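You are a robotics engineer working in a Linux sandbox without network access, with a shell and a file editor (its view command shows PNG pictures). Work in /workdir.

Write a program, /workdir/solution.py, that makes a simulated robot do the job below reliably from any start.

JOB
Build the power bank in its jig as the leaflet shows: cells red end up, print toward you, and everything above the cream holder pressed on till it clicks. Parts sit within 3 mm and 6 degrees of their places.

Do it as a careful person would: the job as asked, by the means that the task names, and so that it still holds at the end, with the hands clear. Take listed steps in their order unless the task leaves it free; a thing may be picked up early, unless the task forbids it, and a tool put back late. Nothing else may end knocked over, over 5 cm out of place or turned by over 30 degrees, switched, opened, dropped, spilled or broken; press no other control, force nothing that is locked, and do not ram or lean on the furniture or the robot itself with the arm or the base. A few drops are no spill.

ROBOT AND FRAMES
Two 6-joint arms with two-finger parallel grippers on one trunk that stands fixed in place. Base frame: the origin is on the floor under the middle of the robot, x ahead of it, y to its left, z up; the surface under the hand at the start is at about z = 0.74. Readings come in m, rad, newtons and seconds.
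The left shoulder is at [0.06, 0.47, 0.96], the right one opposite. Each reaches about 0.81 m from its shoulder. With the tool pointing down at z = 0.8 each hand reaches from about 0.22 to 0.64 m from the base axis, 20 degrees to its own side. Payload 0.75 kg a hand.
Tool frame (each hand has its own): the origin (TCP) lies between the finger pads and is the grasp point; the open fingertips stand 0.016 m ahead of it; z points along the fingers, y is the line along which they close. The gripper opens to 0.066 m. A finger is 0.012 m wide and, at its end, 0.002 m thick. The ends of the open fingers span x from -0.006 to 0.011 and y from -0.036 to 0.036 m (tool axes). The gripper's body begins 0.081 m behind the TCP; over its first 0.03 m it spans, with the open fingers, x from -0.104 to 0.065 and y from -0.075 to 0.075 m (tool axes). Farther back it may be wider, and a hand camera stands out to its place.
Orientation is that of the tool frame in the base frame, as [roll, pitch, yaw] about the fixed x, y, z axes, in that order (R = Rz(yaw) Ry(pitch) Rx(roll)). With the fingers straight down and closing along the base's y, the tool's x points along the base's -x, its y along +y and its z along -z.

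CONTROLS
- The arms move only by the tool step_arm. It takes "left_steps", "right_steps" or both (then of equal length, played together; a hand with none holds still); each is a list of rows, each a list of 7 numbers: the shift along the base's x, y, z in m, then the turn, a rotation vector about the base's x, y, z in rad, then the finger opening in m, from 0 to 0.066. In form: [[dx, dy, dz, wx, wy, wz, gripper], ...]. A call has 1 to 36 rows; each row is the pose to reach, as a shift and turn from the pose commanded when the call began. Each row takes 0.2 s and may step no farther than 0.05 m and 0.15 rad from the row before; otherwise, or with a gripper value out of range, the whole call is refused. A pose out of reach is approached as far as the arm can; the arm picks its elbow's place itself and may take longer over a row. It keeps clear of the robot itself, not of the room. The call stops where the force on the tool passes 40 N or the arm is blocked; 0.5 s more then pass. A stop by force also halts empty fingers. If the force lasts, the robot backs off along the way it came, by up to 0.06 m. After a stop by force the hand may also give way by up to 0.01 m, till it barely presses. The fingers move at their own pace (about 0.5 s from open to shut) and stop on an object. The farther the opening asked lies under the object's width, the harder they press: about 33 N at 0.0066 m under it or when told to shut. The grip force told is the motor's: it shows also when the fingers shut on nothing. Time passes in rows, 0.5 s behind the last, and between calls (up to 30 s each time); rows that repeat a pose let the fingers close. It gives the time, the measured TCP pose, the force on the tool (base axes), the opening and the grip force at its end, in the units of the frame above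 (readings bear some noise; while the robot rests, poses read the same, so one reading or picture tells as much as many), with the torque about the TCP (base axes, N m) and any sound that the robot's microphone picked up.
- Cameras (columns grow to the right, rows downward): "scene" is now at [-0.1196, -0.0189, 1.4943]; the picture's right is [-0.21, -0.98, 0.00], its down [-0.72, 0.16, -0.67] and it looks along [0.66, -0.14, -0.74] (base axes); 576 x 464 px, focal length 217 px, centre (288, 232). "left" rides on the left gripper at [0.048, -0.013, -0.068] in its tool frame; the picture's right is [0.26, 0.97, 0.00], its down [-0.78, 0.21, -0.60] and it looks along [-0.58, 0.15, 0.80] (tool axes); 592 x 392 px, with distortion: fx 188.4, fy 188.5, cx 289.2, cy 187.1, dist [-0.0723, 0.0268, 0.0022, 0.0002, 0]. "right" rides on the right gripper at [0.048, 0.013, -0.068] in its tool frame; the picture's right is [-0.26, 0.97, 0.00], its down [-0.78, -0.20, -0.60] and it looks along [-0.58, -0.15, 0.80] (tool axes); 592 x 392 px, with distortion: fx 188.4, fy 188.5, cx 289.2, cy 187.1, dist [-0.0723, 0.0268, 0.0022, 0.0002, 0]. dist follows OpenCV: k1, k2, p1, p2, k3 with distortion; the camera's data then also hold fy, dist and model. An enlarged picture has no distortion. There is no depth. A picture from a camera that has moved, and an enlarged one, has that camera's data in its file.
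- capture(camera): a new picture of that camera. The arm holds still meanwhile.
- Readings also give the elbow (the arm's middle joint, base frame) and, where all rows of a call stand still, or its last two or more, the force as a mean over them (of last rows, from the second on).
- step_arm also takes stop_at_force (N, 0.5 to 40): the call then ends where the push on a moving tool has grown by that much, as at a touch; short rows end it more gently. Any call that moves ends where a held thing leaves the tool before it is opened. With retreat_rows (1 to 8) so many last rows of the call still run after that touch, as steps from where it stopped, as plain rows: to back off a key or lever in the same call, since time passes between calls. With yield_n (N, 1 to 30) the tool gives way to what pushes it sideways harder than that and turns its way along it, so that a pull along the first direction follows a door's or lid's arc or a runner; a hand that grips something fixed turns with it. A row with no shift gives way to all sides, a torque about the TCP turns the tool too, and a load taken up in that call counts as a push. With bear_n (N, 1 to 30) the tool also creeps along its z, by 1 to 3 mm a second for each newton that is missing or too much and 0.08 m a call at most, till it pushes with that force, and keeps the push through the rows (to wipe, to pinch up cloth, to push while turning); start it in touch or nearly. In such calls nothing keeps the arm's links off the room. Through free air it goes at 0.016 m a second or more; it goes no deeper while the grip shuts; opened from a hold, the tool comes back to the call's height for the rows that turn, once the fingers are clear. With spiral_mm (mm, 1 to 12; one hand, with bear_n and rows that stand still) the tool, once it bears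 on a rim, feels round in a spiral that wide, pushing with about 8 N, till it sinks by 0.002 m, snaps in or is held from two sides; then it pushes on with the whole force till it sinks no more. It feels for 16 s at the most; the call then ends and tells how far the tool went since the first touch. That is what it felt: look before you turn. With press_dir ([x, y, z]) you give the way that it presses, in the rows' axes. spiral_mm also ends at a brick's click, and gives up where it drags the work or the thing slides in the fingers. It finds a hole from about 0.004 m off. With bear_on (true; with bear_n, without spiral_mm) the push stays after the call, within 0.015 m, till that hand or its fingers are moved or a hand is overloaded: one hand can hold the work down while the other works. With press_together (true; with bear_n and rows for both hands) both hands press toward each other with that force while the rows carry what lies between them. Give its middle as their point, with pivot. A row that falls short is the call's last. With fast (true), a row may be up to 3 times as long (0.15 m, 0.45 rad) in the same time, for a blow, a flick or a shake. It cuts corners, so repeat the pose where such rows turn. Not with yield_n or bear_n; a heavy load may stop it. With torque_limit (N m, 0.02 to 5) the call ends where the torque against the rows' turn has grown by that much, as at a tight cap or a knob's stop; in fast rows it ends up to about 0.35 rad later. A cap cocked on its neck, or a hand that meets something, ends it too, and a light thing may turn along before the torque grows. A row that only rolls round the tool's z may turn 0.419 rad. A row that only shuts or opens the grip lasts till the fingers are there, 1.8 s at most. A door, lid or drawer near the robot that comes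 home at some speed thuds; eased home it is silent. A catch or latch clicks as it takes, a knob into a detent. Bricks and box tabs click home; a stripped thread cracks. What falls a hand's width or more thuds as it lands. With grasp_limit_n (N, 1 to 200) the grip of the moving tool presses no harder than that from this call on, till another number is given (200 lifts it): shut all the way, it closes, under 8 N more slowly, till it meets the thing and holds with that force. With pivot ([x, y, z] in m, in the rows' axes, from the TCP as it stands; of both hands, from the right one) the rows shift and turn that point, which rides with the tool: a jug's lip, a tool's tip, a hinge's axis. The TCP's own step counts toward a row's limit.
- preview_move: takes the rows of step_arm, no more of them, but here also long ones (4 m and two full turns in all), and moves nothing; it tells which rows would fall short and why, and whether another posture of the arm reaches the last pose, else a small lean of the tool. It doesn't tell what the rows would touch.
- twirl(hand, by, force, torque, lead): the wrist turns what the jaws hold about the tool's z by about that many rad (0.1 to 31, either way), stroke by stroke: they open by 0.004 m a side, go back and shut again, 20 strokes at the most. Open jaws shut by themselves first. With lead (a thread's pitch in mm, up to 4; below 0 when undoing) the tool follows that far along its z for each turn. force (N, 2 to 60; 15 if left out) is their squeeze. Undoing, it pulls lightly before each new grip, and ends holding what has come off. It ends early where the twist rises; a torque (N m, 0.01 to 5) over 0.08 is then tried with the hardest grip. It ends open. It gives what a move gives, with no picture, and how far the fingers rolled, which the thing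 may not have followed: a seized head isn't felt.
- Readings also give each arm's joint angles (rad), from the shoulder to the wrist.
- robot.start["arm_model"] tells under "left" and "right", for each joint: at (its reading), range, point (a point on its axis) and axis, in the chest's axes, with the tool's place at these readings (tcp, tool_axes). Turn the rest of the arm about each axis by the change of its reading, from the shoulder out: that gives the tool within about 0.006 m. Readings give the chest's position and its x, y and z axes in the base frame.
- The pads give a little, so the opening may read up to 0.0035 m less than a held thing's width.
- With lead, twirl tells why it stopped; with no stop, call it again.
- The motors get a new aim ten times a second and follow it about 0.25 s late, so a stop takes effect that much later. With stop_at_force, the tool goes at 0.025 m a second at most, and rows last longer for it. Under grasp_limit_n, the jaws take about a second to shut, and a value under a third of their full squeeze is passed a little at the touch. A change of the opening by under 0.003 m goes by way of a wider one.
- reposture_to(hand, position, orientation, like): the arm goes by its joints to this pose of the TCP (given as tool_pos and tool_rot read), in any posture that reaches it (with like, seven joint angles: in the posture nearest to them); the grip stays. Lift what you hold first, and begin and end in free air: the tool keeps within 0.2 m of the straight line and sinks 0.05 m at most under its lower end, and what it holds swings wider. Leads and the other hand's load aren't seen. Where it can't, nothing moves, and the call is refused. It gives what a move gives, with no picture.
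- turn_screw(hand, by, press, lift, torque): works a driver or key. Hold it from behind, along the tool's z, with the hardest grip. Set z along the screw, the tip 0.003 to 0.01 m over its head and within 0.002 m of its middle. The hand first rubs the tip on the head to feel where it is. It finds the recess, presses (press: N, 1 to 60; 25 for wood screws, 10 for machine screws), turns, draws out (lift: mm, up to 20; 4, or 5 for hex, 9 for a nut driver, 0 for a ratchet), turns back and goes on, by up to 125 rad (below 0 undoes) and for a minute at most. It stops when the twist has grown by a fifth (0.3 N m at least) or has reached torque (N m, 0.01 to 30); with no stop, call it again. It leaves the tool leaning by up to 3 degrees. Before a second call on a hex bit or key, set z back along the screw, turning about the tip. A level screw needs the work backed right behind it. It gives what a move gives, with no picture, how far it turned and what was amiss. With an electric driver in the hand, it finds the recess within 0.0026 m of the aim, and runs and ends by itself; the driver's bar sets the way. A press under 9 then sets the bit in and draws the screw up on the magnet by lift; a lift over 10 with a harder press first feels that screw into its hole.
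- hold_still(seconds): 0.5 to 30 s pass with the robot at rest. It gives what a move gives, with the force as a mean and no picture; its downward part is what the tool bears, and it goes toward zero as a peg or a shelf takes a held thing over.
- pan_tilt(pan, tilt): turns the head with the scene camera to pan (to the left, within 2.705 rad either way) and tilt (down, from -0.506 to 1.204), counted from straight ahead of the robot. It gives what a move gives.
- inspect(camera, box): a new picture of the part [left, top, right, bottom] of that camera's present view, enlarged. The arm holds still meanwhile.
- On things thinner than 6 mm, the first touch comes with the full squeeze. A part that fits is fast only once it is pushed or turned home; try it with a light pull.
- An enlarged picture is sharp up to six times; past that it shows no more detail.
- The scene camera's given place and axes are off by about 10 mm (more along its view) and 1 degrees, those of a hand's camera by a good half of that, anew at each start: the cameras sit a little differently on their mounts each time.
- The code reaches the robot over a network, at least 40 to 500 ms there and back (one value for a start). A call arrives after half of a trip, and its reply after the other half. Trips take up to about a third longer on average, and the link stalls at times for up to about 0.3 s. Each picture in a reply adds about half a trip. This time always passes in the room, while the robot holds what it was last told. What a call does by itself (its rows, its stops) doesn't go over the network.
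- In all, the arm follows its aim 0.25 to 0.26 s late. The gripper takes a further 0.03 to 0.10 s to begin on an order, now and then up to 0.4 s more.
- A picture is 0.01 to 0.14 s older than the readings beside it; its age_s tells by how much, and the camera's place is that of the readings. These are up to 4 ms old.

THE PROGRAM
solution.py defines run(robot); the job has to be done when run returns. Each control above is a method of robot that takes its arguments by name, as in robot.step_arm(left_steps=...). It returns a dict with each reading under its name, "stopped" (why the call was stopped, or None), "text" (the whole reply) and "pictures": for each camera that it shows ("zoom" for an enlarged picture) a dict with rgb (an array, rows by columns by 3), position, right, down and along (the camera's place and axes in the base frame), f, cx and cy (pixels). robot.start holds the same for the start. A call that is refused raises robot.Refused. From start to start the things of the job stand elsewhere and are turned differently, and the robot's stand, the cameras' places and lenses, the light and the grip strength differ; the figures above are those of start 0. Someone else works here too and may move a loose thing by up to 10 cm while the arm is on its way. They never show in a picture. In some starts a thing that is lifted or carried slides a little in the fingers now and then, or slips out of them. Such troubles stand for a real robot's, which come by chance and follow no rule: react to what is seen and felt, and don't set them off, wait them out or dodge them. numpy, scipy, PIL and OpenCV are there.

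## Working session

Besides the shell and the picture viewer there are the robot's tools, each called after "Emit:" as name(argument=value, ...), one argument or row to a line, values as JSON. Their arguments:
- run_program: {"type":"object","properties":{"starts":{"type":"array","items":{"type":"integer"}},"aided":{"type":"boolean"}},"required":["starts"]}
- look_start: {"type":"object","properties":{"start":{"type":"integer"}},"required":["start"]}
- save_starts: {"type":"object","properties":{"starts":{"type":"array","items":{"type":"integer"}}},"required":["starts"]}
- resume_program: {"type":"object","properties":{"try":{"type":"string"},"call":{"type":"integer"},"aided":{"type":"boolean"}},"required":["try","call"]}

Start 0 reads:
time_s: 0.0
left_tool_pos: [0.3637, 0.2632, 1.0904]
left_tool_rot: [3.129, -0.014, 3.14]
left_force: [-0.7, -1.5, 0.8]
left_torque: [-0.03, -0.01, -0.01]
left_gripper_width: 0.066
left_grip_force: 0.0
left_joint angles: [0.599, 0.045, 0.0, 1.415, -0.002, 1.7, 0.597]
left_elbow: [0.1215, 0.4287, 1.2573]
right_tool_pos: [0.2853, -0.0388, 1.055]
right_tool_rot: [-3.123, -0.011, -3.136]
right_force: [0.5, -0.3, 1.0]
right_torque: [-0.06, 0.02, 0.0]
right_gripper_width: 0.0659
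right_grip_force: 0.1
right_joint angles: [1.089, 0.504, 0.0, 0.86, 0.0, 1.798, 1.082]
right_elbow: [0.1508, -0.2938, 1.1915]
chest position: [0.0001, 0.0001, 0.96]
chest axes: [[1.0, 0.0, 0.0], [0.0, 1.0, 0.0], [0.0, 0.0, 1.0]]
head pan, tilt: [-0.213, 0.831]
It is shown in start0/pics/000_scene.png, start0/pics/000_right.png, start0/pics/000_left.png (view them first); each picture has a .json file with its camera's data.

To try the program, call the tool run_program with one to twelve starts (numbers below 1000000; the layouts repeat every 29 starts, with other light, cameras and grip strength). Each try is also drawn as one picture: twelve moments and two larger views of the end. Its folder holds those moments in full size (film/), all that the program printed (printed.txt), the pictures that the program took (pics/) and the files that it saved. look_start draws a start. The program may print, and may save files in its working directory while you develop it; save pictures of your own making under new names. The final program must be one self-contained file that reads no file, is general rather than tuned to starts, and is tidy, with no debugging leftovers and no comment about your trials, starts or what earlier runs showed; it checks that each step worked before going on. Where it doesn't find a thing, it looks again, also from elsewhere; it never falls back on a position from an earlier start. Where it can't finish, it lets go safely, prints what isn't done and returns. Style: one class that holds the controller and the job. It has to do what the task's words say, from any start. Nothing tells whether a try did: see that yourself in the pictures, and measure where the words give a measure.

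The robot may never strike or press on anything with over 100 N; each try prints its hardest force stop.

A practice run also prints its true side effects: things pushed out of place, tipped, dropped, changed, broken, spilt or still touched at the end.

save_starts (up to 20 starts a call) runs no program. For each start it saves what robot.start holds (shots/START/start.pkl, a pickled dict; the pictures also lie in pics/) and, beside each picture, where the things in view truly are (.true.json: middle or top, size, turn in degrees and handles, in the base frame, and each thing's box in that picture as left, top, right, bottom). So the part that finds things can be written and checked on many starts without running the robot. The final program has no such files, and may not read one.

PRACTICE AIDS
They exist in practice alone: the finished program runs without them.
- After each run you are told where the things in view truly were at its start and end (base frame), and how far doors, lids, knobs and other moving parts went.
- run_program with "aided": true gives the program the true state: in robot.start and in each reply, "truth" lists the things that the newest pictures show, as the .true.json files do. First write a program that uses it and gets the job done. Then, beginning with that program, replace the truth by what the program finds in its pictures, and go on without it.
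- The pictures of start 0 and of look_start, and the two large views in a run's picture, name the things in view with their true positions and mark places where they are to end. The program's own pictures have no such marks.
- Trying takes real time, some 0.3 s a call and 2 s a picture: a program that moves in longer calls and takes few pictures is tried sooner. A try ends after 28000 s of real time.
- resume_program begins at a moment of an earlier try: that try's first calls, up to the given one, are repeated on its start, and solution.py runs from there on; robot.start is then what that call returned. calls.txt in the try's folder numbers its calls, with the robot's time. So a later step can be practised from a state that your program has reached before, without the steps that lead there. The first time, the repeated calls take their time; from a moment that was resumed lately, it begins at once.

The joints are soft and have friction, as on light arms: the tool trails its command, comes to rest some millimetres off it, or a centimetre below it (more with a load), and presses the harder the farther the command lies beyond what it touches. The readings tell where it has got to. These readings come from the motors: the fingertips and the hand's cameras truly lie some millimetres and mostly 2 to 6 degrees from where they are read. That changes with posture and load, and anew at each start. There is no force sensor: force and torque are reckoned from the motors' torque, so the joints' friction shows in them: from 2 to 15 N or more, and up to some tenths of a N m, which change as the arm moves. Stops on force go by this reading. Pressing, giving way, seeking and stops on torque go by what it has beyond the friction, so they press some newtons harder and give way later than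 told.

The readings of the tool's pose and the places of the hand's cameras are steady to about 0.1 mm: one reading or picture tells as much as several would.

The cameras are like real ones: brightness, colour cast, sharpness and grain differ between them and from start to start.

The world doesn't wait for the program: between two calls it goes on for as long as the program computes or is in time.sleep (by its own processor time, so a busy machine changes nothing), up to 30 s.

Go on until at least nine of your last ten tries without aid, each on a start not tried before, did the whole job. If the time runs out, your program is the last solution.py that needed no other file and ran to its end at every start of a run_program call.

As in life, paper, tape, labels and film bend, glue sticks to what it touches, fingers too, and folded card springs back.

```bash
cd /workdir; ls -laR . | head -50; cat start0/pics/*.json; nproc; free -g; python3 -c "import cv2, scipy, numpy; print(cv2.__version__, scipy.__version__, numpy.__version__)"
```

```text
.:
total 16
drwxr-xr-x  4 agent agent 4096 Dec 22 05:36 .
drwxr-xr-x 22 root  root  4096 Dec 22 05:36 ..
drwxr-xr-x  2 agent agent 4096 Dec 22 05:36 pics
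drwxr-xr-x  3 agent agent 4096 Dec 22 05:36 start0

./pics:
total 8
drwxr-xr-x 2 agent agent 4096 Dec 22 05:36 .
drwxr-xr-x 4 agent agent 4096 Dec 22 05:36 ..

./start0:
total 12
drwxr-xr-x 3 agent agent 4096 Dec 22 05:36 .
drwxr-xr-x 4 agent agent 4096 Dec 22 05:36 ..
drwxr-xr-x 2 agent agent 4096 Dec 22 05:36 pics

./start0/pics:
total 936
drwxr-xr-x 2 agent agent   4096 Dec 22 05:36 .
drwxr-xr-x 3 agent agent   4096 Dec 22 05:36 ..
-rw-r--r-- 1 agent agent    274 Jan  1  1970 000_left.json
-rw-r--r-- 1 agent agent 294723 Jan  1  1970 000_left.png
-rw-r--r-- 1 agent agent    278 Jan  1  1970 000_right.json
-rw-r--r-- 1 agent agent 302785 Jan  1  1970 000_right.png
-rw-r--r-- 1 agent agent    200 Jan  1  1970 000_scene.json
-rw-r--r-- 1 agent agent 337021 Jan  1  1970 000_scene.png
{"position": [0.3161, 0.2499, 1.1594], "right": [-0.2545, 0.967, 0.015], "down": [0.7841, 0.1972, 0.5885], "along": [0.5661, 0.1616, -0.8084], "f": 188.4, "cx": 289.2, "cy": 187.1, "fy": 188.5, "dist": [-0.0723, 0.0268, 0.0022, 0.0002, 0], "model": "radial", "age_s": 0.042}{"position": [0.2382, -0.0248, 1.1231], "right": [0.2503, 0.968, -0.0209], "down": [0.7822, -0.1894, 0.5937], "along": [0.5707, -0.1649, -0.8044], "f": 188.4, "cx": 289.2, "cy": 187.1, "fy": 188.5, "dist": [-0.0723, 0.0268, 0.0022, 0.0002, 0], "model": "radial", "age_s": 0.039}{"position": [-0.1196, -0.0189, 1.4943], "right": [-0.2115, -0.9774, 0.0], "down": [-0.7213, 0.1561, -0.6748], "along": [0.6595, -0.1427, -0.738], "f": 217.2, "cx": 288.0, "cy": 232.0, "age_s": 0.028}2
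               total        used        free      shared  buff/cache   available
Mem:               3           0           3           0           0           3
Swap:              0           0           0
4.12.0 1.16.1 2.3.5
```

View /workdir/start0/pics/000_scene.png

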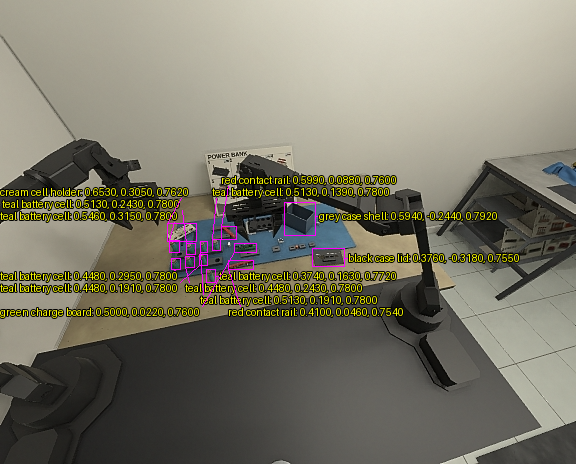

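View /workdir/start0/pics/000_right.png

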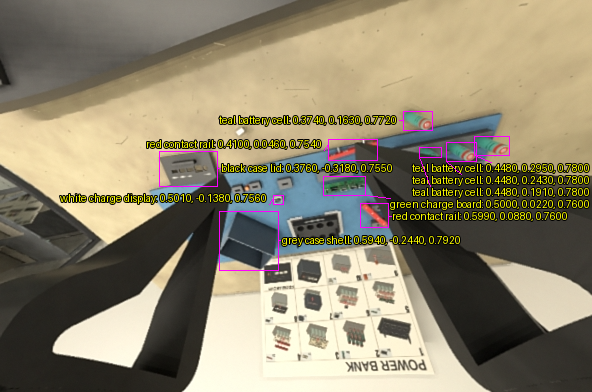

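View /workdir/start0/pics/000_left.png

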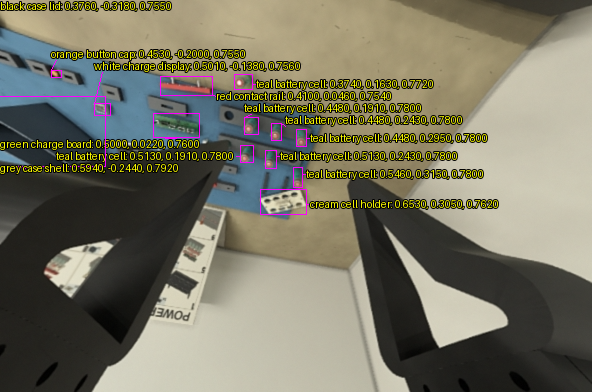

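Emit:
save_starts(
  starts=[0,1,2,3,4,5,6,7,8,9],
)

```text
shots/0: start.pkl, pics/000_scene.true.json, pics/000_right.true.json, pics/000_left.true.json
shots/1: start.pkl, pics/000_scene.true.json, pics/000_right.true.json, pics/000_left.true.json
shots/2: start.pkl, pics/000_scene.true.json, pics/000_right.true.json, pics/000_left.true.json
shots/3: start.pkl, pics/000_scene.true.json, pics/000_right.true.json, pics/000_left.true.json
shots/4: start.pkl, pics/000_scene.true.json, pics/000_right.true.json, pics/000_left.true.json
shots/5: start.pkl, pics/000_scene.true.json, pics/000_right.true.json, pics/000_left.true.json
shots/6: start.pkl, pics/000_scene.true.json, pics/000_right.true.json, pics/000_left.true.json
shots/7: start.pkl, pics/000_scene.true.json, pics/000_right.true.json, pics/000_left.true.json
shots/8: start.pkl, pics/000_scene.true.json, pics/000_right.true.json, pics/000_left.true.json
shots/9: start.pkl, pics/000_scene.true.json, pics/000_right.true.json, pics/000_left.true.json
```

Emit:
look_start(
  start=1,
)

```text
time_s: 0.0
left_tool_pos: [0.3552, 0.2729, 1.0753]
left_tool_rot: [3.129, -0.017, 3.138]
left_force: [0.4, 0.3, 0.2]
left_torque: [-0.01, 0.02, 0.01]
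left_gripper_width: 0.066
left_grip_force: 0.0
left_joint angles: [0.588, 0.0, 0.0, 1.52, 0.0, 1.642, 0.585]
left_elbow: [0.1092, 0.4382, 1.2614]
right_tool_pos: [0.3458, -0.0581, 0.9597]
right_tool_rot: [-3.122, -0.017, -3.137]
right_force: [1.1, -0.3, -0.2]
right_torque: [0.01, -0.03, 0.0]
right_gripper_width: 0.0661
right_grip_force: 0.1
right_joint angles: [0.963, 0.55, 0.0, 1.105, 0.003, 1.511, 0.956]
right_elbow: [0.1785, -0.3011, 1.1865]
chest position: [-0.0001, -0.0001, 0.9601]
chest axes: [[1.0, 0.0, 0.0], [0.0, 1.0, 0.0], [0.0, 0.0, 1.0]]
head pan, tilt: [-0.021, 0.873]
pictures: runs/002_start1/pics/000_scene.png, runs/002_start1/pics/000_right.png, runs/002_start1/pics/000_left.png
```

```bash
cd /workdir; cat shots/0/pics/000_scene.true.json; echo; cat shots/0/pics/000_right.true.json; echo; python3 -c "
import pickle
d=pickle.load(open('shots/0/start.pkl','rb'))
for k,v in d.items():
    if k=='pictures':
        for c,p in v.items(): print(c,{a:(b if a!='rgb' else b.shape) for a,b in p.items()})
    else: print(k,repr(v))
"
```

```text
{"time_s": 0.0, "things": [{"name": "teal battery cell", "centre": [0.448, 0.295, 0.78], "size": [0.018, 0.018, 0.065], "yaw": 90.0, "tilt": 0, "foot_top_z": [0.748, 0.813], "box": [171, 258, 180, 269]}, {"name": "teal battery cell", "centre": [0.448, 0.243, 0.78], "size": [0.018, 0.018, 0.065], "yaw": 130.0, "tilt": 0, "foot_top_z": [0.748, 0.813], "box": [185, 256, 194, 267]}, {"name": "teal battery cell", "centre": [0.448, 0.191, 0.78], "size": [0.018, 0.018, 0.065], "yaw": 170.0, "tilt": 0, "foot_top_z": [0.748, 0.813], "box": [199, 254, 207, 265]}, {"name": "teal battery cell", "centre": [0.374, 0.163, 0.772], "size": [0.018, 0.018, 0.065], "yaw": 9.0, "tilt": 0, "foot_top_z": [0.74, 0.805], "box": [206, 269, 215, 282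]}, {"name": "teal battery cell", "centre": [0.546, 0.315, 0.78], "size": [0.018, 0.018, 0.065], "yaw": -15.0, "tilt": 0, "foot_top_z": [0.748, 0.813], "box": [169, 240, 179, 252]}, {"name": "teal battery cell", "centre": [0.513, 0.243, 0.78], "size": [0.018, 0.018, 0.065], "yaw": -70.0, "tilt": 0, "foot_top_z": [0.748, 0.813], "box": [186, 243, 195, 254]}, {"name": "teal battery cell", "centre": [0.513, 0.191, 0.78], "size": [0.018, 0.018, 0.065], "yaw": -30.0, "tilt": 0, "foot_top_z": [0.748, 0.813], "box": [200, 241, 207, 252]}, {"name": "teal battery cell", "centre": [0.513, 0.139, 0.78], "size": [0.018, 0.018, 0.065], "yaw": 10.0, "tilt": 0, "foot_top_z": [0.748, 0.813], "box": [212, 239, 220, 250]}, {"name": "cream cell holder", "centre": [0.653, 0.305, 0.762], "size": [0.114, 0.066, 0.017], "yaw": 123.0, "tilt": 9, "foot_top_z": [0.748, 0.775], "box": [167, 223, 196, 241]}, {"name": "red contact rail", "centre": [0.599, 0.088, 0.76], "size": [0.1, 0.012, 0.021], "yaw": -146.0, "tilt": 0, "foot_top_z": [0.75, 0.771], "box": [221, 226, 236, 239]}, {"name": "red contact rail", "centre": [0.41, 0.046, 0.754], "size": [0.1, 0.012, 0.021], "yaw": 97.0, "tilt": 90, "foot_top_z": [0.748, 0.76], "box": [228, 260, 253, 269]}, {"name": "green charge board", "centre": [0.5, 0.022, 0.76], "size": [0.096, 0.027, 0.025], "yaw": -90.0, "tilt": 0, "foot_top_z": [0.748, 0.773], "box": [234, 243, 256, 252]}, {"name": "white charge display", "centre": [0.501, -0.138, 0.756], "size": [0.02, 0.018, 0.016], "yaw": 88.0, "tilt": 0, "foot_top_z": [0.748, 0.763]}, {"name": "grey case shell", "centre": [0.594, -0.244, 0.792], "size": [0.124, 0.076, 0.088], "yaw": 44.0, "tilt": 0, "foot_top_z": [0.748, 0.836], "box": [284, 202, 315, 235]}, {"name": "black case lid", "centre": [0.376, -0.318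, 0.755], "size": [0.124, 0.076, 0.022], "yaw": 83.0, "tilt": 6, "foot_top_z": [0.739, 0.771], "box": [312, 248, 344, 266]}, {"name": "orange button cap", "centre": [0.453, -0.2, 0.755], "size": [0.01, 0.01, 0.014], "yaw": -141.0, "tilt": 0, "foot_top_z": [0.748, 0.762]}]}
{"time_s": 0.0, "things": [{"name": "teal battery cell", "centre": [0.448, 0.295, 0.78], "size": [0.018, 0.018, 0.065], "yaw": 90.0, "tilt": 0, "foot_top_z": [0.748, 0.813], "box": [474, 136, 509, 155]}, {"name": "teal battery cell", "centre": [0.448, 0.243, 0.78], "size": [0.018, 0.018, 0.065], "yaw": 130.0, "tilt": 0, "foot_top_z": [0.748, 0.813], "box": [446, 142, 476, 161]}, {"name": "teal battery cell", "centre": [0.448, 0.191, 0.78], "size": [0.018, 0.018, 0.065], "yaw": 170.0, "tilt": 0, "foot_top_z": [0.748, 0.813], "box": [419, 147, 441, 157]}, {"name": "teal battery cell", "centre": [0.374, 0.163, 0.772], "size": [0.018, 0.018, 0.065], "yaw": 9.0, "tilt": 0, "foot_top_z": [0.74, 0.805], "box": [403, 111, 432, 130]}, {"name": "teal battery cell", "centre": [0.546, 0.315, 0.78], "size": [0.018, 0.018, 0.065], "yaw": -15.0, "tilt": 0, "foot_top_z": [0.748, 0.813]}, {"name": "teal battery cell", "centre": [0.513, 0.243, 0.78], "size": [0.018, 0.018, 0.065], "yaw": -70.0, "tilt": 0, "foot_top_z": [0.748, 0.813]}, {"name": "teal battery cell", "centre": [0.513, 0.191, 0.78], "size": [0.018, 0.018, 0.065], "yaw": -30.0, "tilt": 0, "foot_top_z": [0.748, 0.813]}, {"name": "teal battery cell", "centre": [0.513, 0.139, 0.78], "size": [0.018, 0.018, 0.065], "yaw": 10.0, "tilt": 0, "foot_top_z": [0.748, 0.813]}, {"name": "cream cell holder", "centre": [0.653, 0.305, 0.762], "size": [0.114, 0.066, 0.017], "yaw": 123.0, "tilt": 9, "foot_top_z": [0.748, 0.775]}, {"name": "red contact rail", "centre": [0.599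, 0.088, 0.76], "size": [0.1, 0.012, 0.021], "yaw": -146.0, "tilt": 0, "foot_top_z": [0.75, 0.771], "box": [360, 203, 388, 227]}, {"name": "red contact rail", "centre": [0.41, 0.046, 0.754], "size": [0.1, 0.012, 0.021], "yaw": 97.0, "tilt": 90, "foot_top_z": [0.748, 0.76], "box": [328, 139, 377, 160]}, {"name": "green charge board", "centre": [0.5, 0.022, 0.76], "size": [0.096, 0.027, 0.025], "yaw": -90.0, "tilt": 0, "foot_top_z": [0.748, 0.773], "box": [323, 176, 365, 195]}, {"name": "white charge display", "centre": [0.501, -0.138, 0.756], "size": [0.02, 0.018, 0.016], "yaw": 88.0, "tilt": 0, "foot_top_z": [0.748, 0.763], "box": [273, 195, 283, 204]}, {"name": "grey case shell", "centre": [0.594, -0.244, 0.792], "size": [0.124, 0.076, 0.088], "yaw": 44.0, "tilt": 0, "foot_top_z": [0.748, 0.836], "box": [219, 211, 278, 270]}, {"name": "black case lid", "centre": [0.376, -0.318, 0.755], "size": [0.124, 0.076, 0.022], "yaw": 83.0, "tilt": 6, "foot_top_z": [0.739, 0.771], "box": [159, 151, 217, 186]}, {"name": "orange button cap", "centre": [0.453, -0.2, 0.755], "size": [0.01, 0.01, 0.014], "yaw": -141.0, "tilt": 0, "foot_top_z": [0.748, 0.762]}]}
stopped None
text 'time_s: 0.0\nleft_tool_pos: [0.3637, 0.2632, 1.0904]\nleft_tool_rot: [3.129, -0.014, 3.14]\nleft_force: [-0.7, -1.5, 0.8]\nleft_torque: [-0.03, -0.01, -0.01]\nleft_gripper_width: 0.066\nleft_grip_force: 0.0\nleft_joint angles: [0.599, 0.045, 0.0, 1.415, -0.002, 1.7, 0.597]\nleft_elbow: [0.1215, 0.4287, 1.2573]\nright_tool_pos: [0.2853, -0.0388, 1.055]\nright_tool_rot: [-3.123, -0.011, -3.136]\nright_force: [0.5, -0.3, 1.0]\nright_torque: [-0.06, 0.02, 0.0]\nright_gripper_width: 0.0659\nright_grip_force: 0.1\nright_joint angles: [1.089, 0.504, 0.0, 0.86, 0.0, 1.798, 1.082]\nright_elbow: [0.1508, -0.2938, 1.1915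]\nchest position: [0.0001, 0.0001, 0.96]\nchest axes: [[1.0, 0.0, 0.0], [0.0, 1.0, 0.0], [0.0, 0.0, 1.0]]\nhead pan, tilt: [-0.213, 0.831]'
time_s 0.0
left_tool_pos [0.3637, 0.2632, 1.0904]
left_tool_rot [3.129, -0.014, 3.14]
left_force [-0.7, -1.5, 0.8]
left_torque [-0.03, -0.01, -0.01]
left_gripper_width 0.066
left_grip_force 0.0
left_joint angles [0.599, 0.045, 0.0, 1.415, -0.002, 1.7, 0.597]
left_elbow [0.1215, 0.4287, 1.2573]
right_tool_pos [0.2853, -0.0388, 1.055]
right_tool_rot [-3.123, -0.011, -3.136]
right_force [0.5, -0.3, 1.0]
right_torque [-0.06, 0.02, 0.0]
right_gripper_width 0.0659
right_grip_force 0.1
right_joint angles [1.089, 0.504, 0.0, 0.86, 0.0, 1.798, 1.082]
right_elbow [0.1508, -0.2938, 1.1915]
chest position [0.0001, 0.0001, 0.96]
chest axes [[1.0, 0.0, 0.0], [0.0, 1.0, 0.0], [0.0, 0.0, 1.0]]
head pan, tilt [-0.213, 0.831]
scene {'position': array([-0.1196, -0.0189,  1.4943]), 'right': array([-0.2115, -0.9774,  0.    ]), 'down': array([-0.7213,  0.1561, -0.6748]), 'along': array([ 0.6595, -0.1427, -0.738 ]), 'f': 217.2, 'cx': 288.0, 'cy': 232.0, 'age_s': 0.028, 'rgb': (464, 576, 3)}
right {'position': array([ 0.2382, -0.0248,  1.1231]), 'right': array([ 0.2503,  0.968 , -0.0209]), 'down': array([ 0.7822, -0.1894,  0.5937]), 'along': array([ 0.5707, -0.1649, -0.8044]), 'f': 188.4, 'cx': 289.2, 'cy': 187.1, 'fy': 188.5, 'dist': array([-0.0723,  0.0268,  0.0022,  0.0002,  0.    ]), 'model': 'radial', 'age_s': 0.039, 'rgb': (392, 592, 3)}
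left {'position': array([0.3161, 0.2499, 1.1594]), 'right': array([-0.2545,  0.967 ,  0.015 ]), 'down': array([0.7841, 0.1972, 0.5885]), 'along': array([ 0.5661,  0.1616, -0.8084]), 'f': 188.4, 'cx': 289.2, 'cy': 187.1, 'fy': 188.5, 'dist': array([-0.0723,  0.0268,  0.0022,  0.0002,  0.    ]), 'model': 'radial', 'age_s': 0.042, 'rgb': (392, 592, 3)}
arm_model {'left': {'at': [0.59865, 0.04485, 0.0, 1.41529, -0.00087, 1.70082, 0.59655], 'range': [[-3.05433, 3.05433], [-1.81514, 1.22173], [0.0, 0.0], [0.03491, 3.10669], [-3.05433, 3.05433], [-1.8326, 2.19911], [-3.05433, 3.05433]], 'point': [[0.06, 0.47, -0.048], [0.06, 0.47, 0.0], [0.06, 0.47, 0.0], [0.1203, 0.4289, 0.297], [0.2845, 0.3169, 0.3191], [0.3666, 0.2609, 0.3301], [0.365, 0.2621, 0.2254]], 'axis': [[0.0, 0.0, -1.0], [0.5635, 0.8261, 0.0], [0.0, 0.0, 0.0], [0.5635, 0.8261, 0.0], [-0.8211, 0.5601, -0.1103], [0.5634, 0.8262, 0.0009], [0.0155, -0.0117, 0.9998]], 'slides': [False, False, False, False, False, False, False], 'tcp': [0.3636, 0.2632, 0.1304], 'tool_axes': [[-0.9999, 0.0011, 0.0148], [0.0013, 0.9999, 0.0117], [-0.0147, 0.0117, -0.9998]]}, 'right': {'at': [1.08943, 0.50492, 0.0, 0.86132, 0.0007, 1.79751, 1.0828], 'range': [[-3.05433, 3.05433], [-1.81514, 1.22173], [0.0, 0.0], [0.03491, 3.10669], [-3.05433, 3.05433], [-1.8326, 2.19911], [-3.05433, 3.05433]], 'point': [[0.06, -0.47, -0.0481], [0.06, -0.47, 0.0], [0.06, -0.47, 0.0], [0.1513, -0.2952, 0.2338], [0.242, -0.1216, 0.2744], [0.2873, -0.0348, 0.2947], [0.2862, -0.0368, 0.19]], 'axis': [[0.0, 0.0, 1.0], [-0.8864, 0.463, 0.0], [0.0, 0.0, 0.0], [-0.8864, 0.463, 0.0], [0.4533, 0.8679, 0.2032], [-0.8864, 0.4629, 0.0007], [-0.0109, -0.0193, -0.9998]], 'slides': [False, False, False, False, False, False, False], 'tcp': [0.2852, -0.0387, 0.095], 'tool_axes':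 [[-0.9999, -0.0059, 0.0102], [-0.0061, 0.9998, -0.0192], [-0.0101, -0.0193, -0.9998]]}}
```

View /workdir/runs/002_start1/pics/000_scene.png

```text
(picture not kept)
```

View /workdir/runs/002_start1/pics/000_right.png

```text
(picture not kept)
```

```bash
cd /workdir; cat > solution.py <<'EOF'
import numpy as np
def run(robot):
    s = robot.start
    print(s.keys())
    print(s.get("truth"))
    # move right arm aside
    rows=[[0,-0.04*i,0.005*i,0,0,0,0.066] for i in range(1,11)]
    lrows=[[0,0.025*i,0.0,0,0,0,0.066] for i in range(1,11)]
    r=robot.step_arm(right_steps=rows,left_steps=lrows)
    print(r.keys()); print(r["text"])
    r=robot.pan_tilt(pan=0.0,tilt=0.7)
    print(r["text"], r["pictures"].keys())
    r=robot.capture(camera="scene")
    print(r["text"])
    for box in ([230,130,350,230],[230,140,290,190],[280,140,340,190],[230,175,290,225],[280,175,340,225],[160,230,260,310],[240,230,340,310],[320,230,420,310]):
        r=robot.inspect(camera="scene",box=box)
        print(r["text"], {k:(v if k!="rgb" else v.shape) for k,v in r["pictures"]["zoom"].items()})
EOF
```

```text
(no output)
```

Emit:
run_program(
  starts=[0],
  aided=true,
)

```text
start 0: the program ran to its end; ended at 5 s after 11 calls; force stops 0; side effects: none; picture: runs/003_start0/film.png
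truly, at the start (base frame, m): teal battery cell middle [0.448, 0.295, 0.78], turned 90.0 degrees; teal battery cell middle [0.448, 0.243, 0.78], turned 130.0 degrees; teal battery cell middle [0.448, 0.191, 0.78], turned 170.0 degrees; teal battery cell middle [0.374, 0.163, 0.772], turned 9.0 degrees; teal battery cell middle [0.546, 0.315, 0.78], turned -15.0 degrees; teal battery cell middle [0.513, 0.243, 0.78], turned -70.0 degrees; teal battery cell middle [0.513, 0.191, 0.78], turned -30.0 degrees; teal battery cell middle [0.513, 0.139, 0.78], turned 10.0 degrees; cream cell holder middle [0.653, 0.305, 0.762], turned 123.0 degrees; red contact rail middle [0.599, 0.088, 0.76], turned -146.0 degrees; red contact rail middle [0.41, 0.046, 0.754], turned 97.0 degrees; green charge board middle [0.5, 0.022, 0.76], turned -90.0 degrees; white charge display middle [0.501, -0.138, 0.756], turned 88.0 degrees; grey case shell middle [0.594, -0.244, 0.792], turned 44.0 degrees; black case lid middle [0.376, -0.318, 0.755], turned 83.0 degrees; orange button cap middle [0.453, -0.2, 0.755], turned -141.0 degrees
truly, at the end (base frame, m): teal battery cell middle [0.448, 0.295, 0.78], turned 90.0 degrees; teal battery cell middle [0.448, 0.243, 0.78], turned 130.0 degrees; teal battery cell middle [0.448, 0.191, 0.78], turned 170.0 degrees; teal battery cell middle [0.374, 0.163, 0.772], turned 9.0 degrees; teal battery cell middle [0.546, 0.315, 0.78], turned -15.0 degrees; teal battery cell middle [0.513, 0.243, 0.78], turned -70.0 degrees; teal battery cell middle [0.513, 0.191, 0.78], turned -30.0 degrees; teal battery cell middle [0.513, 0.139, 0.78], turned 10.0 degrees; cream cell holder middle [0.653, 0.305, 0.762], turned 123.0 degrees; red contact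 rail middle [0.599, 0.088, 0.76], turned -146.0 degrees; red contact rail middle [0.41, 0.046, 0.754], turned 97.0 degrees; green charge board middle [0.5, 0.022, 0.76], turned -90.0 degrees; white charge display middle [0.501, -0.138, 0.756], turned 88.0 degrees; grey case shell middle [0.594, -0.244, 0.792], turned 44.0 degrees; black case lid middle [0.376, -0.318, 0.755], turned 83.0 degrees; orange button cap middle [0.453, -0.2, 0.755], turned -141.0 degrees
, 'right': array([ 0.001, -1.   ,  0.   ]), 'down': array([-6.444e-01, -6.000e-04, -7.647e-01]), 'along': array([ 7.647e-01,  7.000e-04, -6.444e-01]), 'f': 1007.7, 'cx': 278.7, 'cy': 473.3, 'age_s': 0.05, 'rgb': (464, 576, 3)}
9.28 times; it has an f, cx and cy of its own {'position': array([-1.1050e-01,  1.0000e-04,  1.5064e+00]), 'right': array([ 0.001, -1.   ,  0.   ]), 'down': array([-6.443e-01, -6.000e-04, -7.647e-01]), 'along': array([ 7.647e-01,  7.000e-04, -6.443e-01]), 'f': 2015.4, 'cx': 547.8, 'cy': 853.8, 'age_s': 0.039, 'rgb': (464, 576, 3)}
9.28 times; it has an f, cx and cy of its own {'position': array([-1.1050e-01,  1.0000e-04,  1.5064e+00]), 'right': array([ 0.001, -1.   ,  0.   ]), 'down': array([-6.443e-01, -6.000e-04, -7.647e-01]), 'along': array([ 0.7647,  0.0008, -0.6443]), 'f': 2015.4, 'cx': 83.8, 'cy': 853.8, 'age_s': 0.053, 'rgb': (464, 576, 3)}
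9.28 times; it has an f, cx and cy of its own {'position': array([-1.1050e-01,  1.0000e-04,  1.5064e+00]), 'right': array([ 0.001, -1.   ,  0.   ]), 'down': array([-6.443e-01, -6.000e-04, -7.647e-01]), 'along': array([ 0.7647,  0.0008, -0.6443]), 'f': 2015.4, 'cx': 547.8, 'cy': 529.0, 'age_s': 0.042, 'rgb': (464, 576, 3)}
9.28 times; it has an f, cx and cy of its own {'position': array([-1.1050e-01,  1.0000e-04,  1.5064e+00]), 'right': array([ 0.001, -1.   ,  0.   ]), 'down': array([-6.443e-01, -6.000e-04, -7.647e-01]), 'along': array([ 0.7647,  0.0008, -0.6443]), 'f': 2015.4, 'cx': 83.8, 'cy': 529.0, 'age_s': 0.022, 'rgb': (464, 576, 3)}
5.76 times; it has an f, cx and cy of its own {'position': array([-1.1050e-01,  1.0000e-04,  1.5064e+00]), 'right': array([ 0.001, -1.   ,  0.   ]), 'down': array([-6.443e-01, -6.000e-04, -7.647e-01]), 'along': array([ 0.7647,  0.0008, -0.6443]), 'f': 1250.9, 'cx': 737.3, 'cy': 13.1, 'age_s': 0.035, 'rgb': (464, 576, 3)}
5.76 times; it has an f, cx and cy of its own {'position': array([-1.1050e-01,  1.0000e-04,  1.5064e+00]), 'right': array([ 0.001, -1.   ,  0.   ]), 'down': array([-6.443e-01, -6.000e-04, -7.647e-01]), 'along': array([ 0.7647,  0.0008, -0.6443]), 'f': 1250.9, 'cx': 276.5, 'cy': 13.1, 'age_s': 0.025, 'rgb': (464, 576, 3)}
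5.76 times; it has an f, cx and cy of its own {'position': array([-1.1050e-01,  1.0000e-04,  1.5064e+00]), 'right': array([ 0.001, -1.   ,  0.   ]), 'down': array([-6.443e-01, -6.000e-04, -7.647e-01]), 'along': array([ 0.7647,  0.0008, -0.6443]), 'f': 1250.9, 'cx': -184.3, 'cy': 13.1, 'age_s': 0.038, 'rgb': (464, 576, 3)}
```

```bash
cd /workdir; ls -R runs/003_start0; head -c 6000 runs/003_start0/printed.txt; cat runs/003_start0/calls.txt
```

```text
runs/003_start0:
calls.txt
film
film.png
pics
printed.txt
solution.py

runs/003_start0/film:
00_0s.png
01_0s.png
02_0s.png
03_4s.png
04_4s.png
05_4s.png
06_4s.png
07_4s.png
08_4s.png
09_5s.png
10_5s.png
11_5s.png

runs/003_start0/pics:
000_left.json
000_left.png
000_right.json
000_right.png
000_scene.json
000_scene.png
003_scene.json
003_scene.png
004_zoom.json
004_zoom.png
005_zoom.json
005_zoom.png
006_zoom.json
006_zoom.png
007_zoom.json
007_zoom.png
008_zoom.json
008_zoom.png
009_zoom.json
009_zoom.png
010_zoom.json
010_zoom.png
011_zoom.json
011_zoom.png
dict_keys(['stopped', 'text', 'time_s', 'left_tool_pos', 'left_tool_rot', 'left_force', 'left_torque', 'left_gripper_width', 'left_grip_force', 'left_joint angles', 'left_elbow', 'right_tool_pos', 'right_tool_rot', 'right_force', 'right_torque', 'right_gripper_width', 'right_grip_force', 'right_joint angles', 'right_elbow', 'chest position', 'chest axes', 'head pan, tilt', 'truth', 'pictures', 'arm_model'])
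[{'name': 'teal battery cell', 'centre': [0.448, 0.295, 0.78], 'size': [0.018, 0.018, 0.065], 'yaw': 90.0, 'tilt': 0, 'foot_top_z': [0.748, 0.813]}, {'name': 'teal battery cell', 'centre': [0.448, 0.243, 0.78], 'size': [0.018, 0.018, 0.065], 'yaw': 130.0, 'tilt': 0, 'foot_top_z': [0.748, 0.813]}, {'name': 'teal battery cell', 'centre': [0.448, 0.191, 0.78], 'size': [0.018, 0.018, 0.065], 'yaw': 170.0, 'tilt': 0, 'foot_top_z': [0.748, 0.813]}, {'name': 'teal battery cell', 'centre': [0.374, 0.163, 0.772], 'size': [0.018, 0.018, 0.065], 'yaw': 9.0, 'tilt': 0, 'foot_top_z': [0.74, 0.805]}, {'name': 'teal battery cell', 'centre': [0.546, 0.315, 0.78], 'size': [0.018, 0.018, 0.065], 'yaw': -15.0, 'tilt': 0, 'foot_top_z': [0.748, 0.813]}, {'name': 'teal battery cell', 'centre': [0.513, 0.243, 0.78], 'size': [0.018, 0.018, 0.065], 'yaw': -70.0, 'tilt': 0, 'foot_top_z': [0.748, 0.813]}, {'name': 'teal battery cell', 'centre': [0.513, 0.191, 0.78], 'size': [0.018, 0.018, 0.065], 'yaw': -30.0, 'tilt': 0, 'foot_top_z': [0.748, 0.813]}, {'name': 'teal battery cell', 'centre': [0.513, 0.139, 0.78], 'size': [0.018, 0.018, 0.065], 'yaw': 10.0, 'tilt': 0, 'foot_top_z': [0.748, 0.813]}, {'name': 'cream cell holder', 'centre': [0.653, 0.305, 0.762], 'size': [0.114, 0.066, 0.017], 'yaw': 123.0, 'tilt': 9, 'foot_top_z': [0.748, 0.775]}, {'name': 'red contact rail', 'centre': [0.599, 0.088, 0.76], 'size': [0.1, 0.012, 0.021], 'yaw': -146.0, 'tilt': 0, 'foot_top_z': [0.75, 0.771]}, {'name': 'red contact rail', 'centre': [0.41, 0.046, 0.754], 'size': [0.1, 0.012, 0.021], 'yaw': 97.0, 'tilt': 90, 'foot_top_z': [0.748, 0.76]}, {'name': 'green charge board', 'centre': [0.5, 0.022, 0.76], 'size': [0.096, 0.027, 0.025], 'yaw': -90.0, 'tilt': 0, 'foot_top_z': [0.748, 0.773]}, {'name': 'white charge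 display', 'centre': [0.501, -0.138, 0.756], 'size': [0.02, 0.018, 0.016], 'yaw': 88.0, 'tilt': 0, 'foot_top_z': [0.748, 0.763]}, {'name': 'grey case shell', 'centre': [0.594, -0.244, 0.792], 'size': [0.124, 0.076, 0.088], 'yaw': 44.0, 'tilt': 0, 'foot_top_z': [0.748, 0.836]}, {'name': 'black case lid', 'centre': [0.376, -0.318, 0.755], 'size': [0.124, 0.076, 0.022], 'yaw': 83.0, 'tilt': 6, 'foot_top_z': [0.739, 0.771]}, {'name': 'orange button cap', 'centre': [0.453, -0.2, 0.755], 'size': [0.01, 0.01, 0.014], 'yaw': -141.0, 'tilt': 0, 'foot_top_z': [0.748, 0.762]}]
dict_keys(['stopped', 'text', 'time_s', 'left_tool_pos', 'left_tool_rot', 'left_force', 'left_torque', 'left_gripper_width', 'left_grip_force', 'left_joint angles', 'left_elbow', 'right_tool_pos', 'right_tool_rot', 'right_force', 'right_torque', 'right_gripper_width', 'right_grip_force', 'right_joint angles', 'right_elbow', "left joints allow a turn about the tool's z of", "right joints allow a turn about the tool's z of", 'chest position', 'chest axes', 'head pan, tilt', 'truth', 'pictures'])
time_s: 2.6
left_tool_pos: [0.3617, 0.5116, 1.0909]
left_tool_rot: [-3.138, -0.023, -3.14]
left_force: [-4.4, -1.7, -3.5]
left_torque: [-0.05, -0.02, 0.11]
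left_gripper_width: 0.066
left_grip_force: 0.1
left_joint angles: [-0.138, -0.162, 0.0, 1.649, 0.0, 1.677, -0.136]
left_elbow: [0.0691, 0.4718, 1.2644]
right_tool_pos: [0.286, -0.4389, 1.1125]
right_tool_rot: [3.141, -0.008, -3.14]
right_force: [3.9, 1.5, 3.0]
right_torque: [-0.02, -0.11, -0.1]
right_gripper_width: 0.0659
right_grip_force: 0.1
right_joint angles: [0.136, -0.412, 0.0, 1.803, 0.002, 1.759, 0.133]
right_elbow: [-0.0029, -0.4799, 1.2589]
left joints allow a turn about the tool's z of: [2.793, -3.142]
right joints allow a turn about the tool's z of: [2.793, -3.142]
chest position: [0.0001, 0.0001, 0.96]
chest axes: [[1.0, 0.0, 0.0], [0.0, 1.0, 0.0], [0.0, 0.0, 1.0]]
head pan, tilt: [-0.213, 0.831]
time_s: 3.8
left_tool_pos: [0.3618, 0.5116, 1.0911]
left_tool_rot: [-3.138, -0.021, 3.141]
left_force: [-3.1, -1.5, -2.7]
left_torque: [-0.08, 0.09, 0.14]
left_gripper_width: 0.066
left_grip_force: 0.2
left_joint angles: [-0.138, -0.162, 0.0, 1.649, 0.0, 1.677, -0.14]
left_elbow: [0.0691, 0.4718, 1.2644]
right_tool_pos: [0.2858, -0.439, 1.1122]
right_tool_rot: [3.141, -0.009, -3.136]
right_force: [4.9, 1.6, 2.7]
right_torque: [-0.04, -0.06, -0.13]
right_gripper_width: 0.0659
right_grip_force: 0.1
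right_joint angles: [0.134, -0.412, 0.0, 1.805, 0.002, 1.759, 0.129]
right_elbow: [-0.0029, -0.4799, 1.2589]
chest position: [0.0001, 0.0001, 0.96]
chest axes: [[1.0, 0.0, 0.0], [0.0, 1.0, 0.0], [0.0, 0.0, 1.0]]
head pan, tilt: [0.002, 0.7] dict_keys([])
taken
4.64 times; it has an f, cx and cy of its own {'position': array([-1.1050e-01,  1.0000e-04,  1.5064e+00]), 'right': array([ 0.001, -1.   ,  0.   ]), 'down': array([-6.444e-01, -6.000e-04, -7.647e-01]), 'along': array([ 7.647e-01,  7.000e-04, -6.444e-01]), 'f': 1007.7, 'cx': 278.7, 'cy': 473.3, 'age_s': 0.05, 'rgb': (464, 576, 3)}
9.28 times; it has an f, cx and cy of its own {'position': array([-1.1050e-01,  1.0000e-04,  1.5064e+00]), 'right': array([ 0.001, -1.   ,  0.   ]), 'down': array([-6.443e-01, -6.000e-04, -7.647e-01]), 'along': array([ 7.647e-01,  7.000e-04, -6.443e-01]), 'f': 2015.4, 'cx': 547.8, 'cy': 853.8, 'age_s': 0.039, 'rgb': (464, 576, 3)}
9.28 times; it has an f, cx and cy of its own {'position': array([-1.1050e-01,  1.0000e-04,  1.5064e+00]), 'right': array([ 0.001, -1.   ,  0.   ]), 'down': array([-6.443e-01, -6.000e-04, -7.647e-01]), 'along': array([ 0.7647,  0.0008, -0.6443]), 'f': 2015.4, 'cx': 83.8, 'cy': 853.8, 'age_s': 0.053, 'rgb': (464, 576, 3)}
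9.28 times; it has an f, cx and cy of its own {'position': array([-1.1050e-01,  1.0000e-04,1 2.6 s step_arm
2 3.8 s pan_tilt
3 3.8 s capture
4 3.9 s inspect
5 4.0 s inspect
6 4.1 s inspect
7 4.2 s inspect
8 4.2 s inspect
9 4.3 s inspect
10 4.4 s inspect
11 4.5 s inspect
```

View /workdir/runs/003_start0/film.png

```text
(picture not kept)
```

```bash
cd /workdir; python3 -c "
import cv2,numpy as np
p='runs/003_start0/pics/'
I=[cv2.imread(p+'%03d_zoom.png'%i) for i in range(4,12)]
cv2.imwrite('pics/a.png',np.vstack([np.hstack(I[0:2]),np.hstack(I[2:4])]))
cv2.imwrite('pics/b.png',np.vstack([np.hstack(I[4:6]),np.hstack(I[6:8])]))
"
```

```text
(no output)
```

View /workdir/pics/a.png

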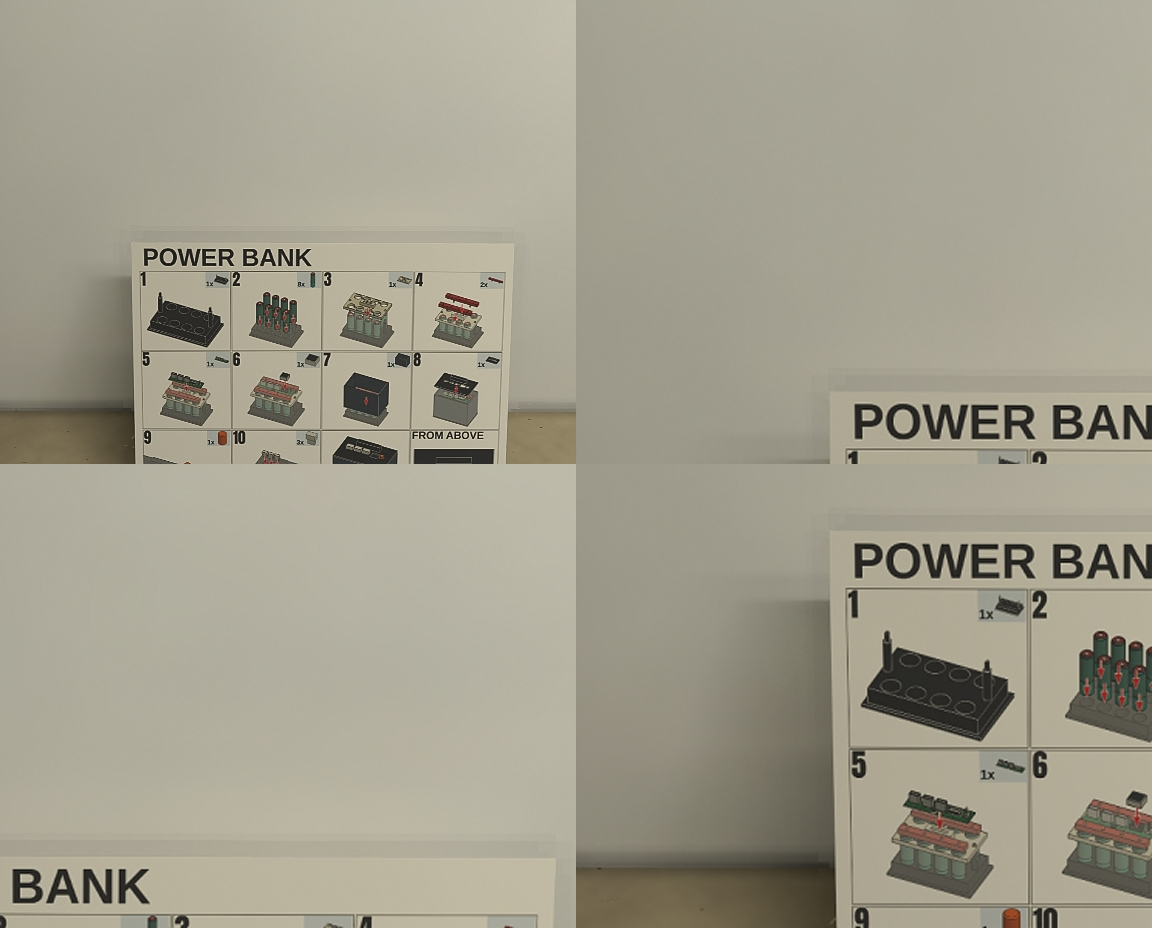

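View /workdir/pics/b.png

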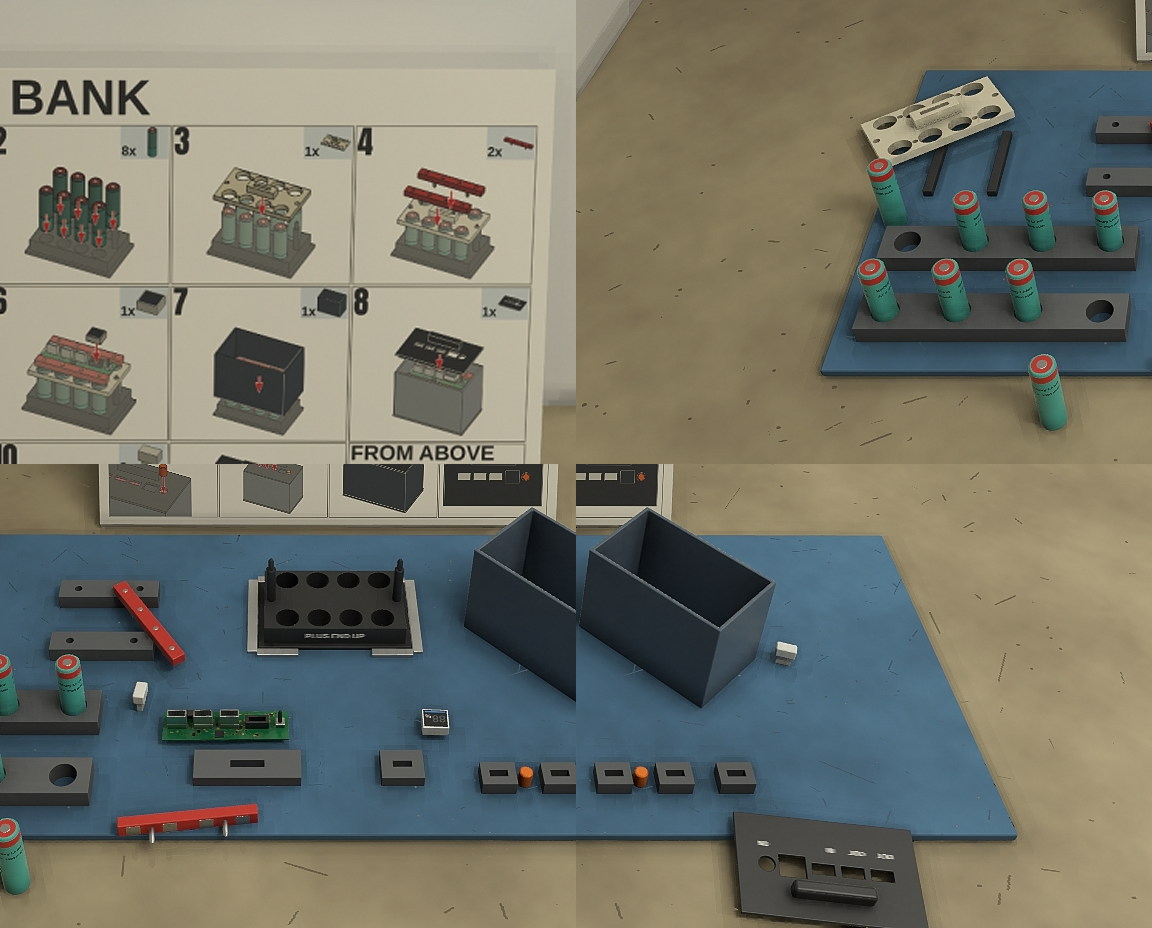

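```bash
cd /workdir; cat > solution.py <<'EOF'
import numpy as np
def run(robot):
    s = robot.start
    pl=np.array(s["left_tool_pos"]); pr=np.array(s["right_tool_pos"])
    dl=np.array([0.33,0.52,1.1])-pl; dr=np.array([0.33,-0.55,1.1])-pr
    n=14
    r=robot.step_arm(right_steps=[list(dr*i/n)+[0,0,0,0.066] for i in range(1,n+1)],left_steps=[list(dl*i/n)+[0,0,0,0.066] for i in range(1,n+1)])
    r=robot.pan_tilt(pan=0.0,tilt=0.85)
    r=robot.capture(camera="scene")
    for y in (130,200,):
      for x in (145,240,335):
        r=robot.inspect(camera="scene",box=[x,y+12,x+96,y+77+12])
    r=robot.inspect(camera="scene",box=[240,125,336,202])
EOF
```

```text
(no output)
```

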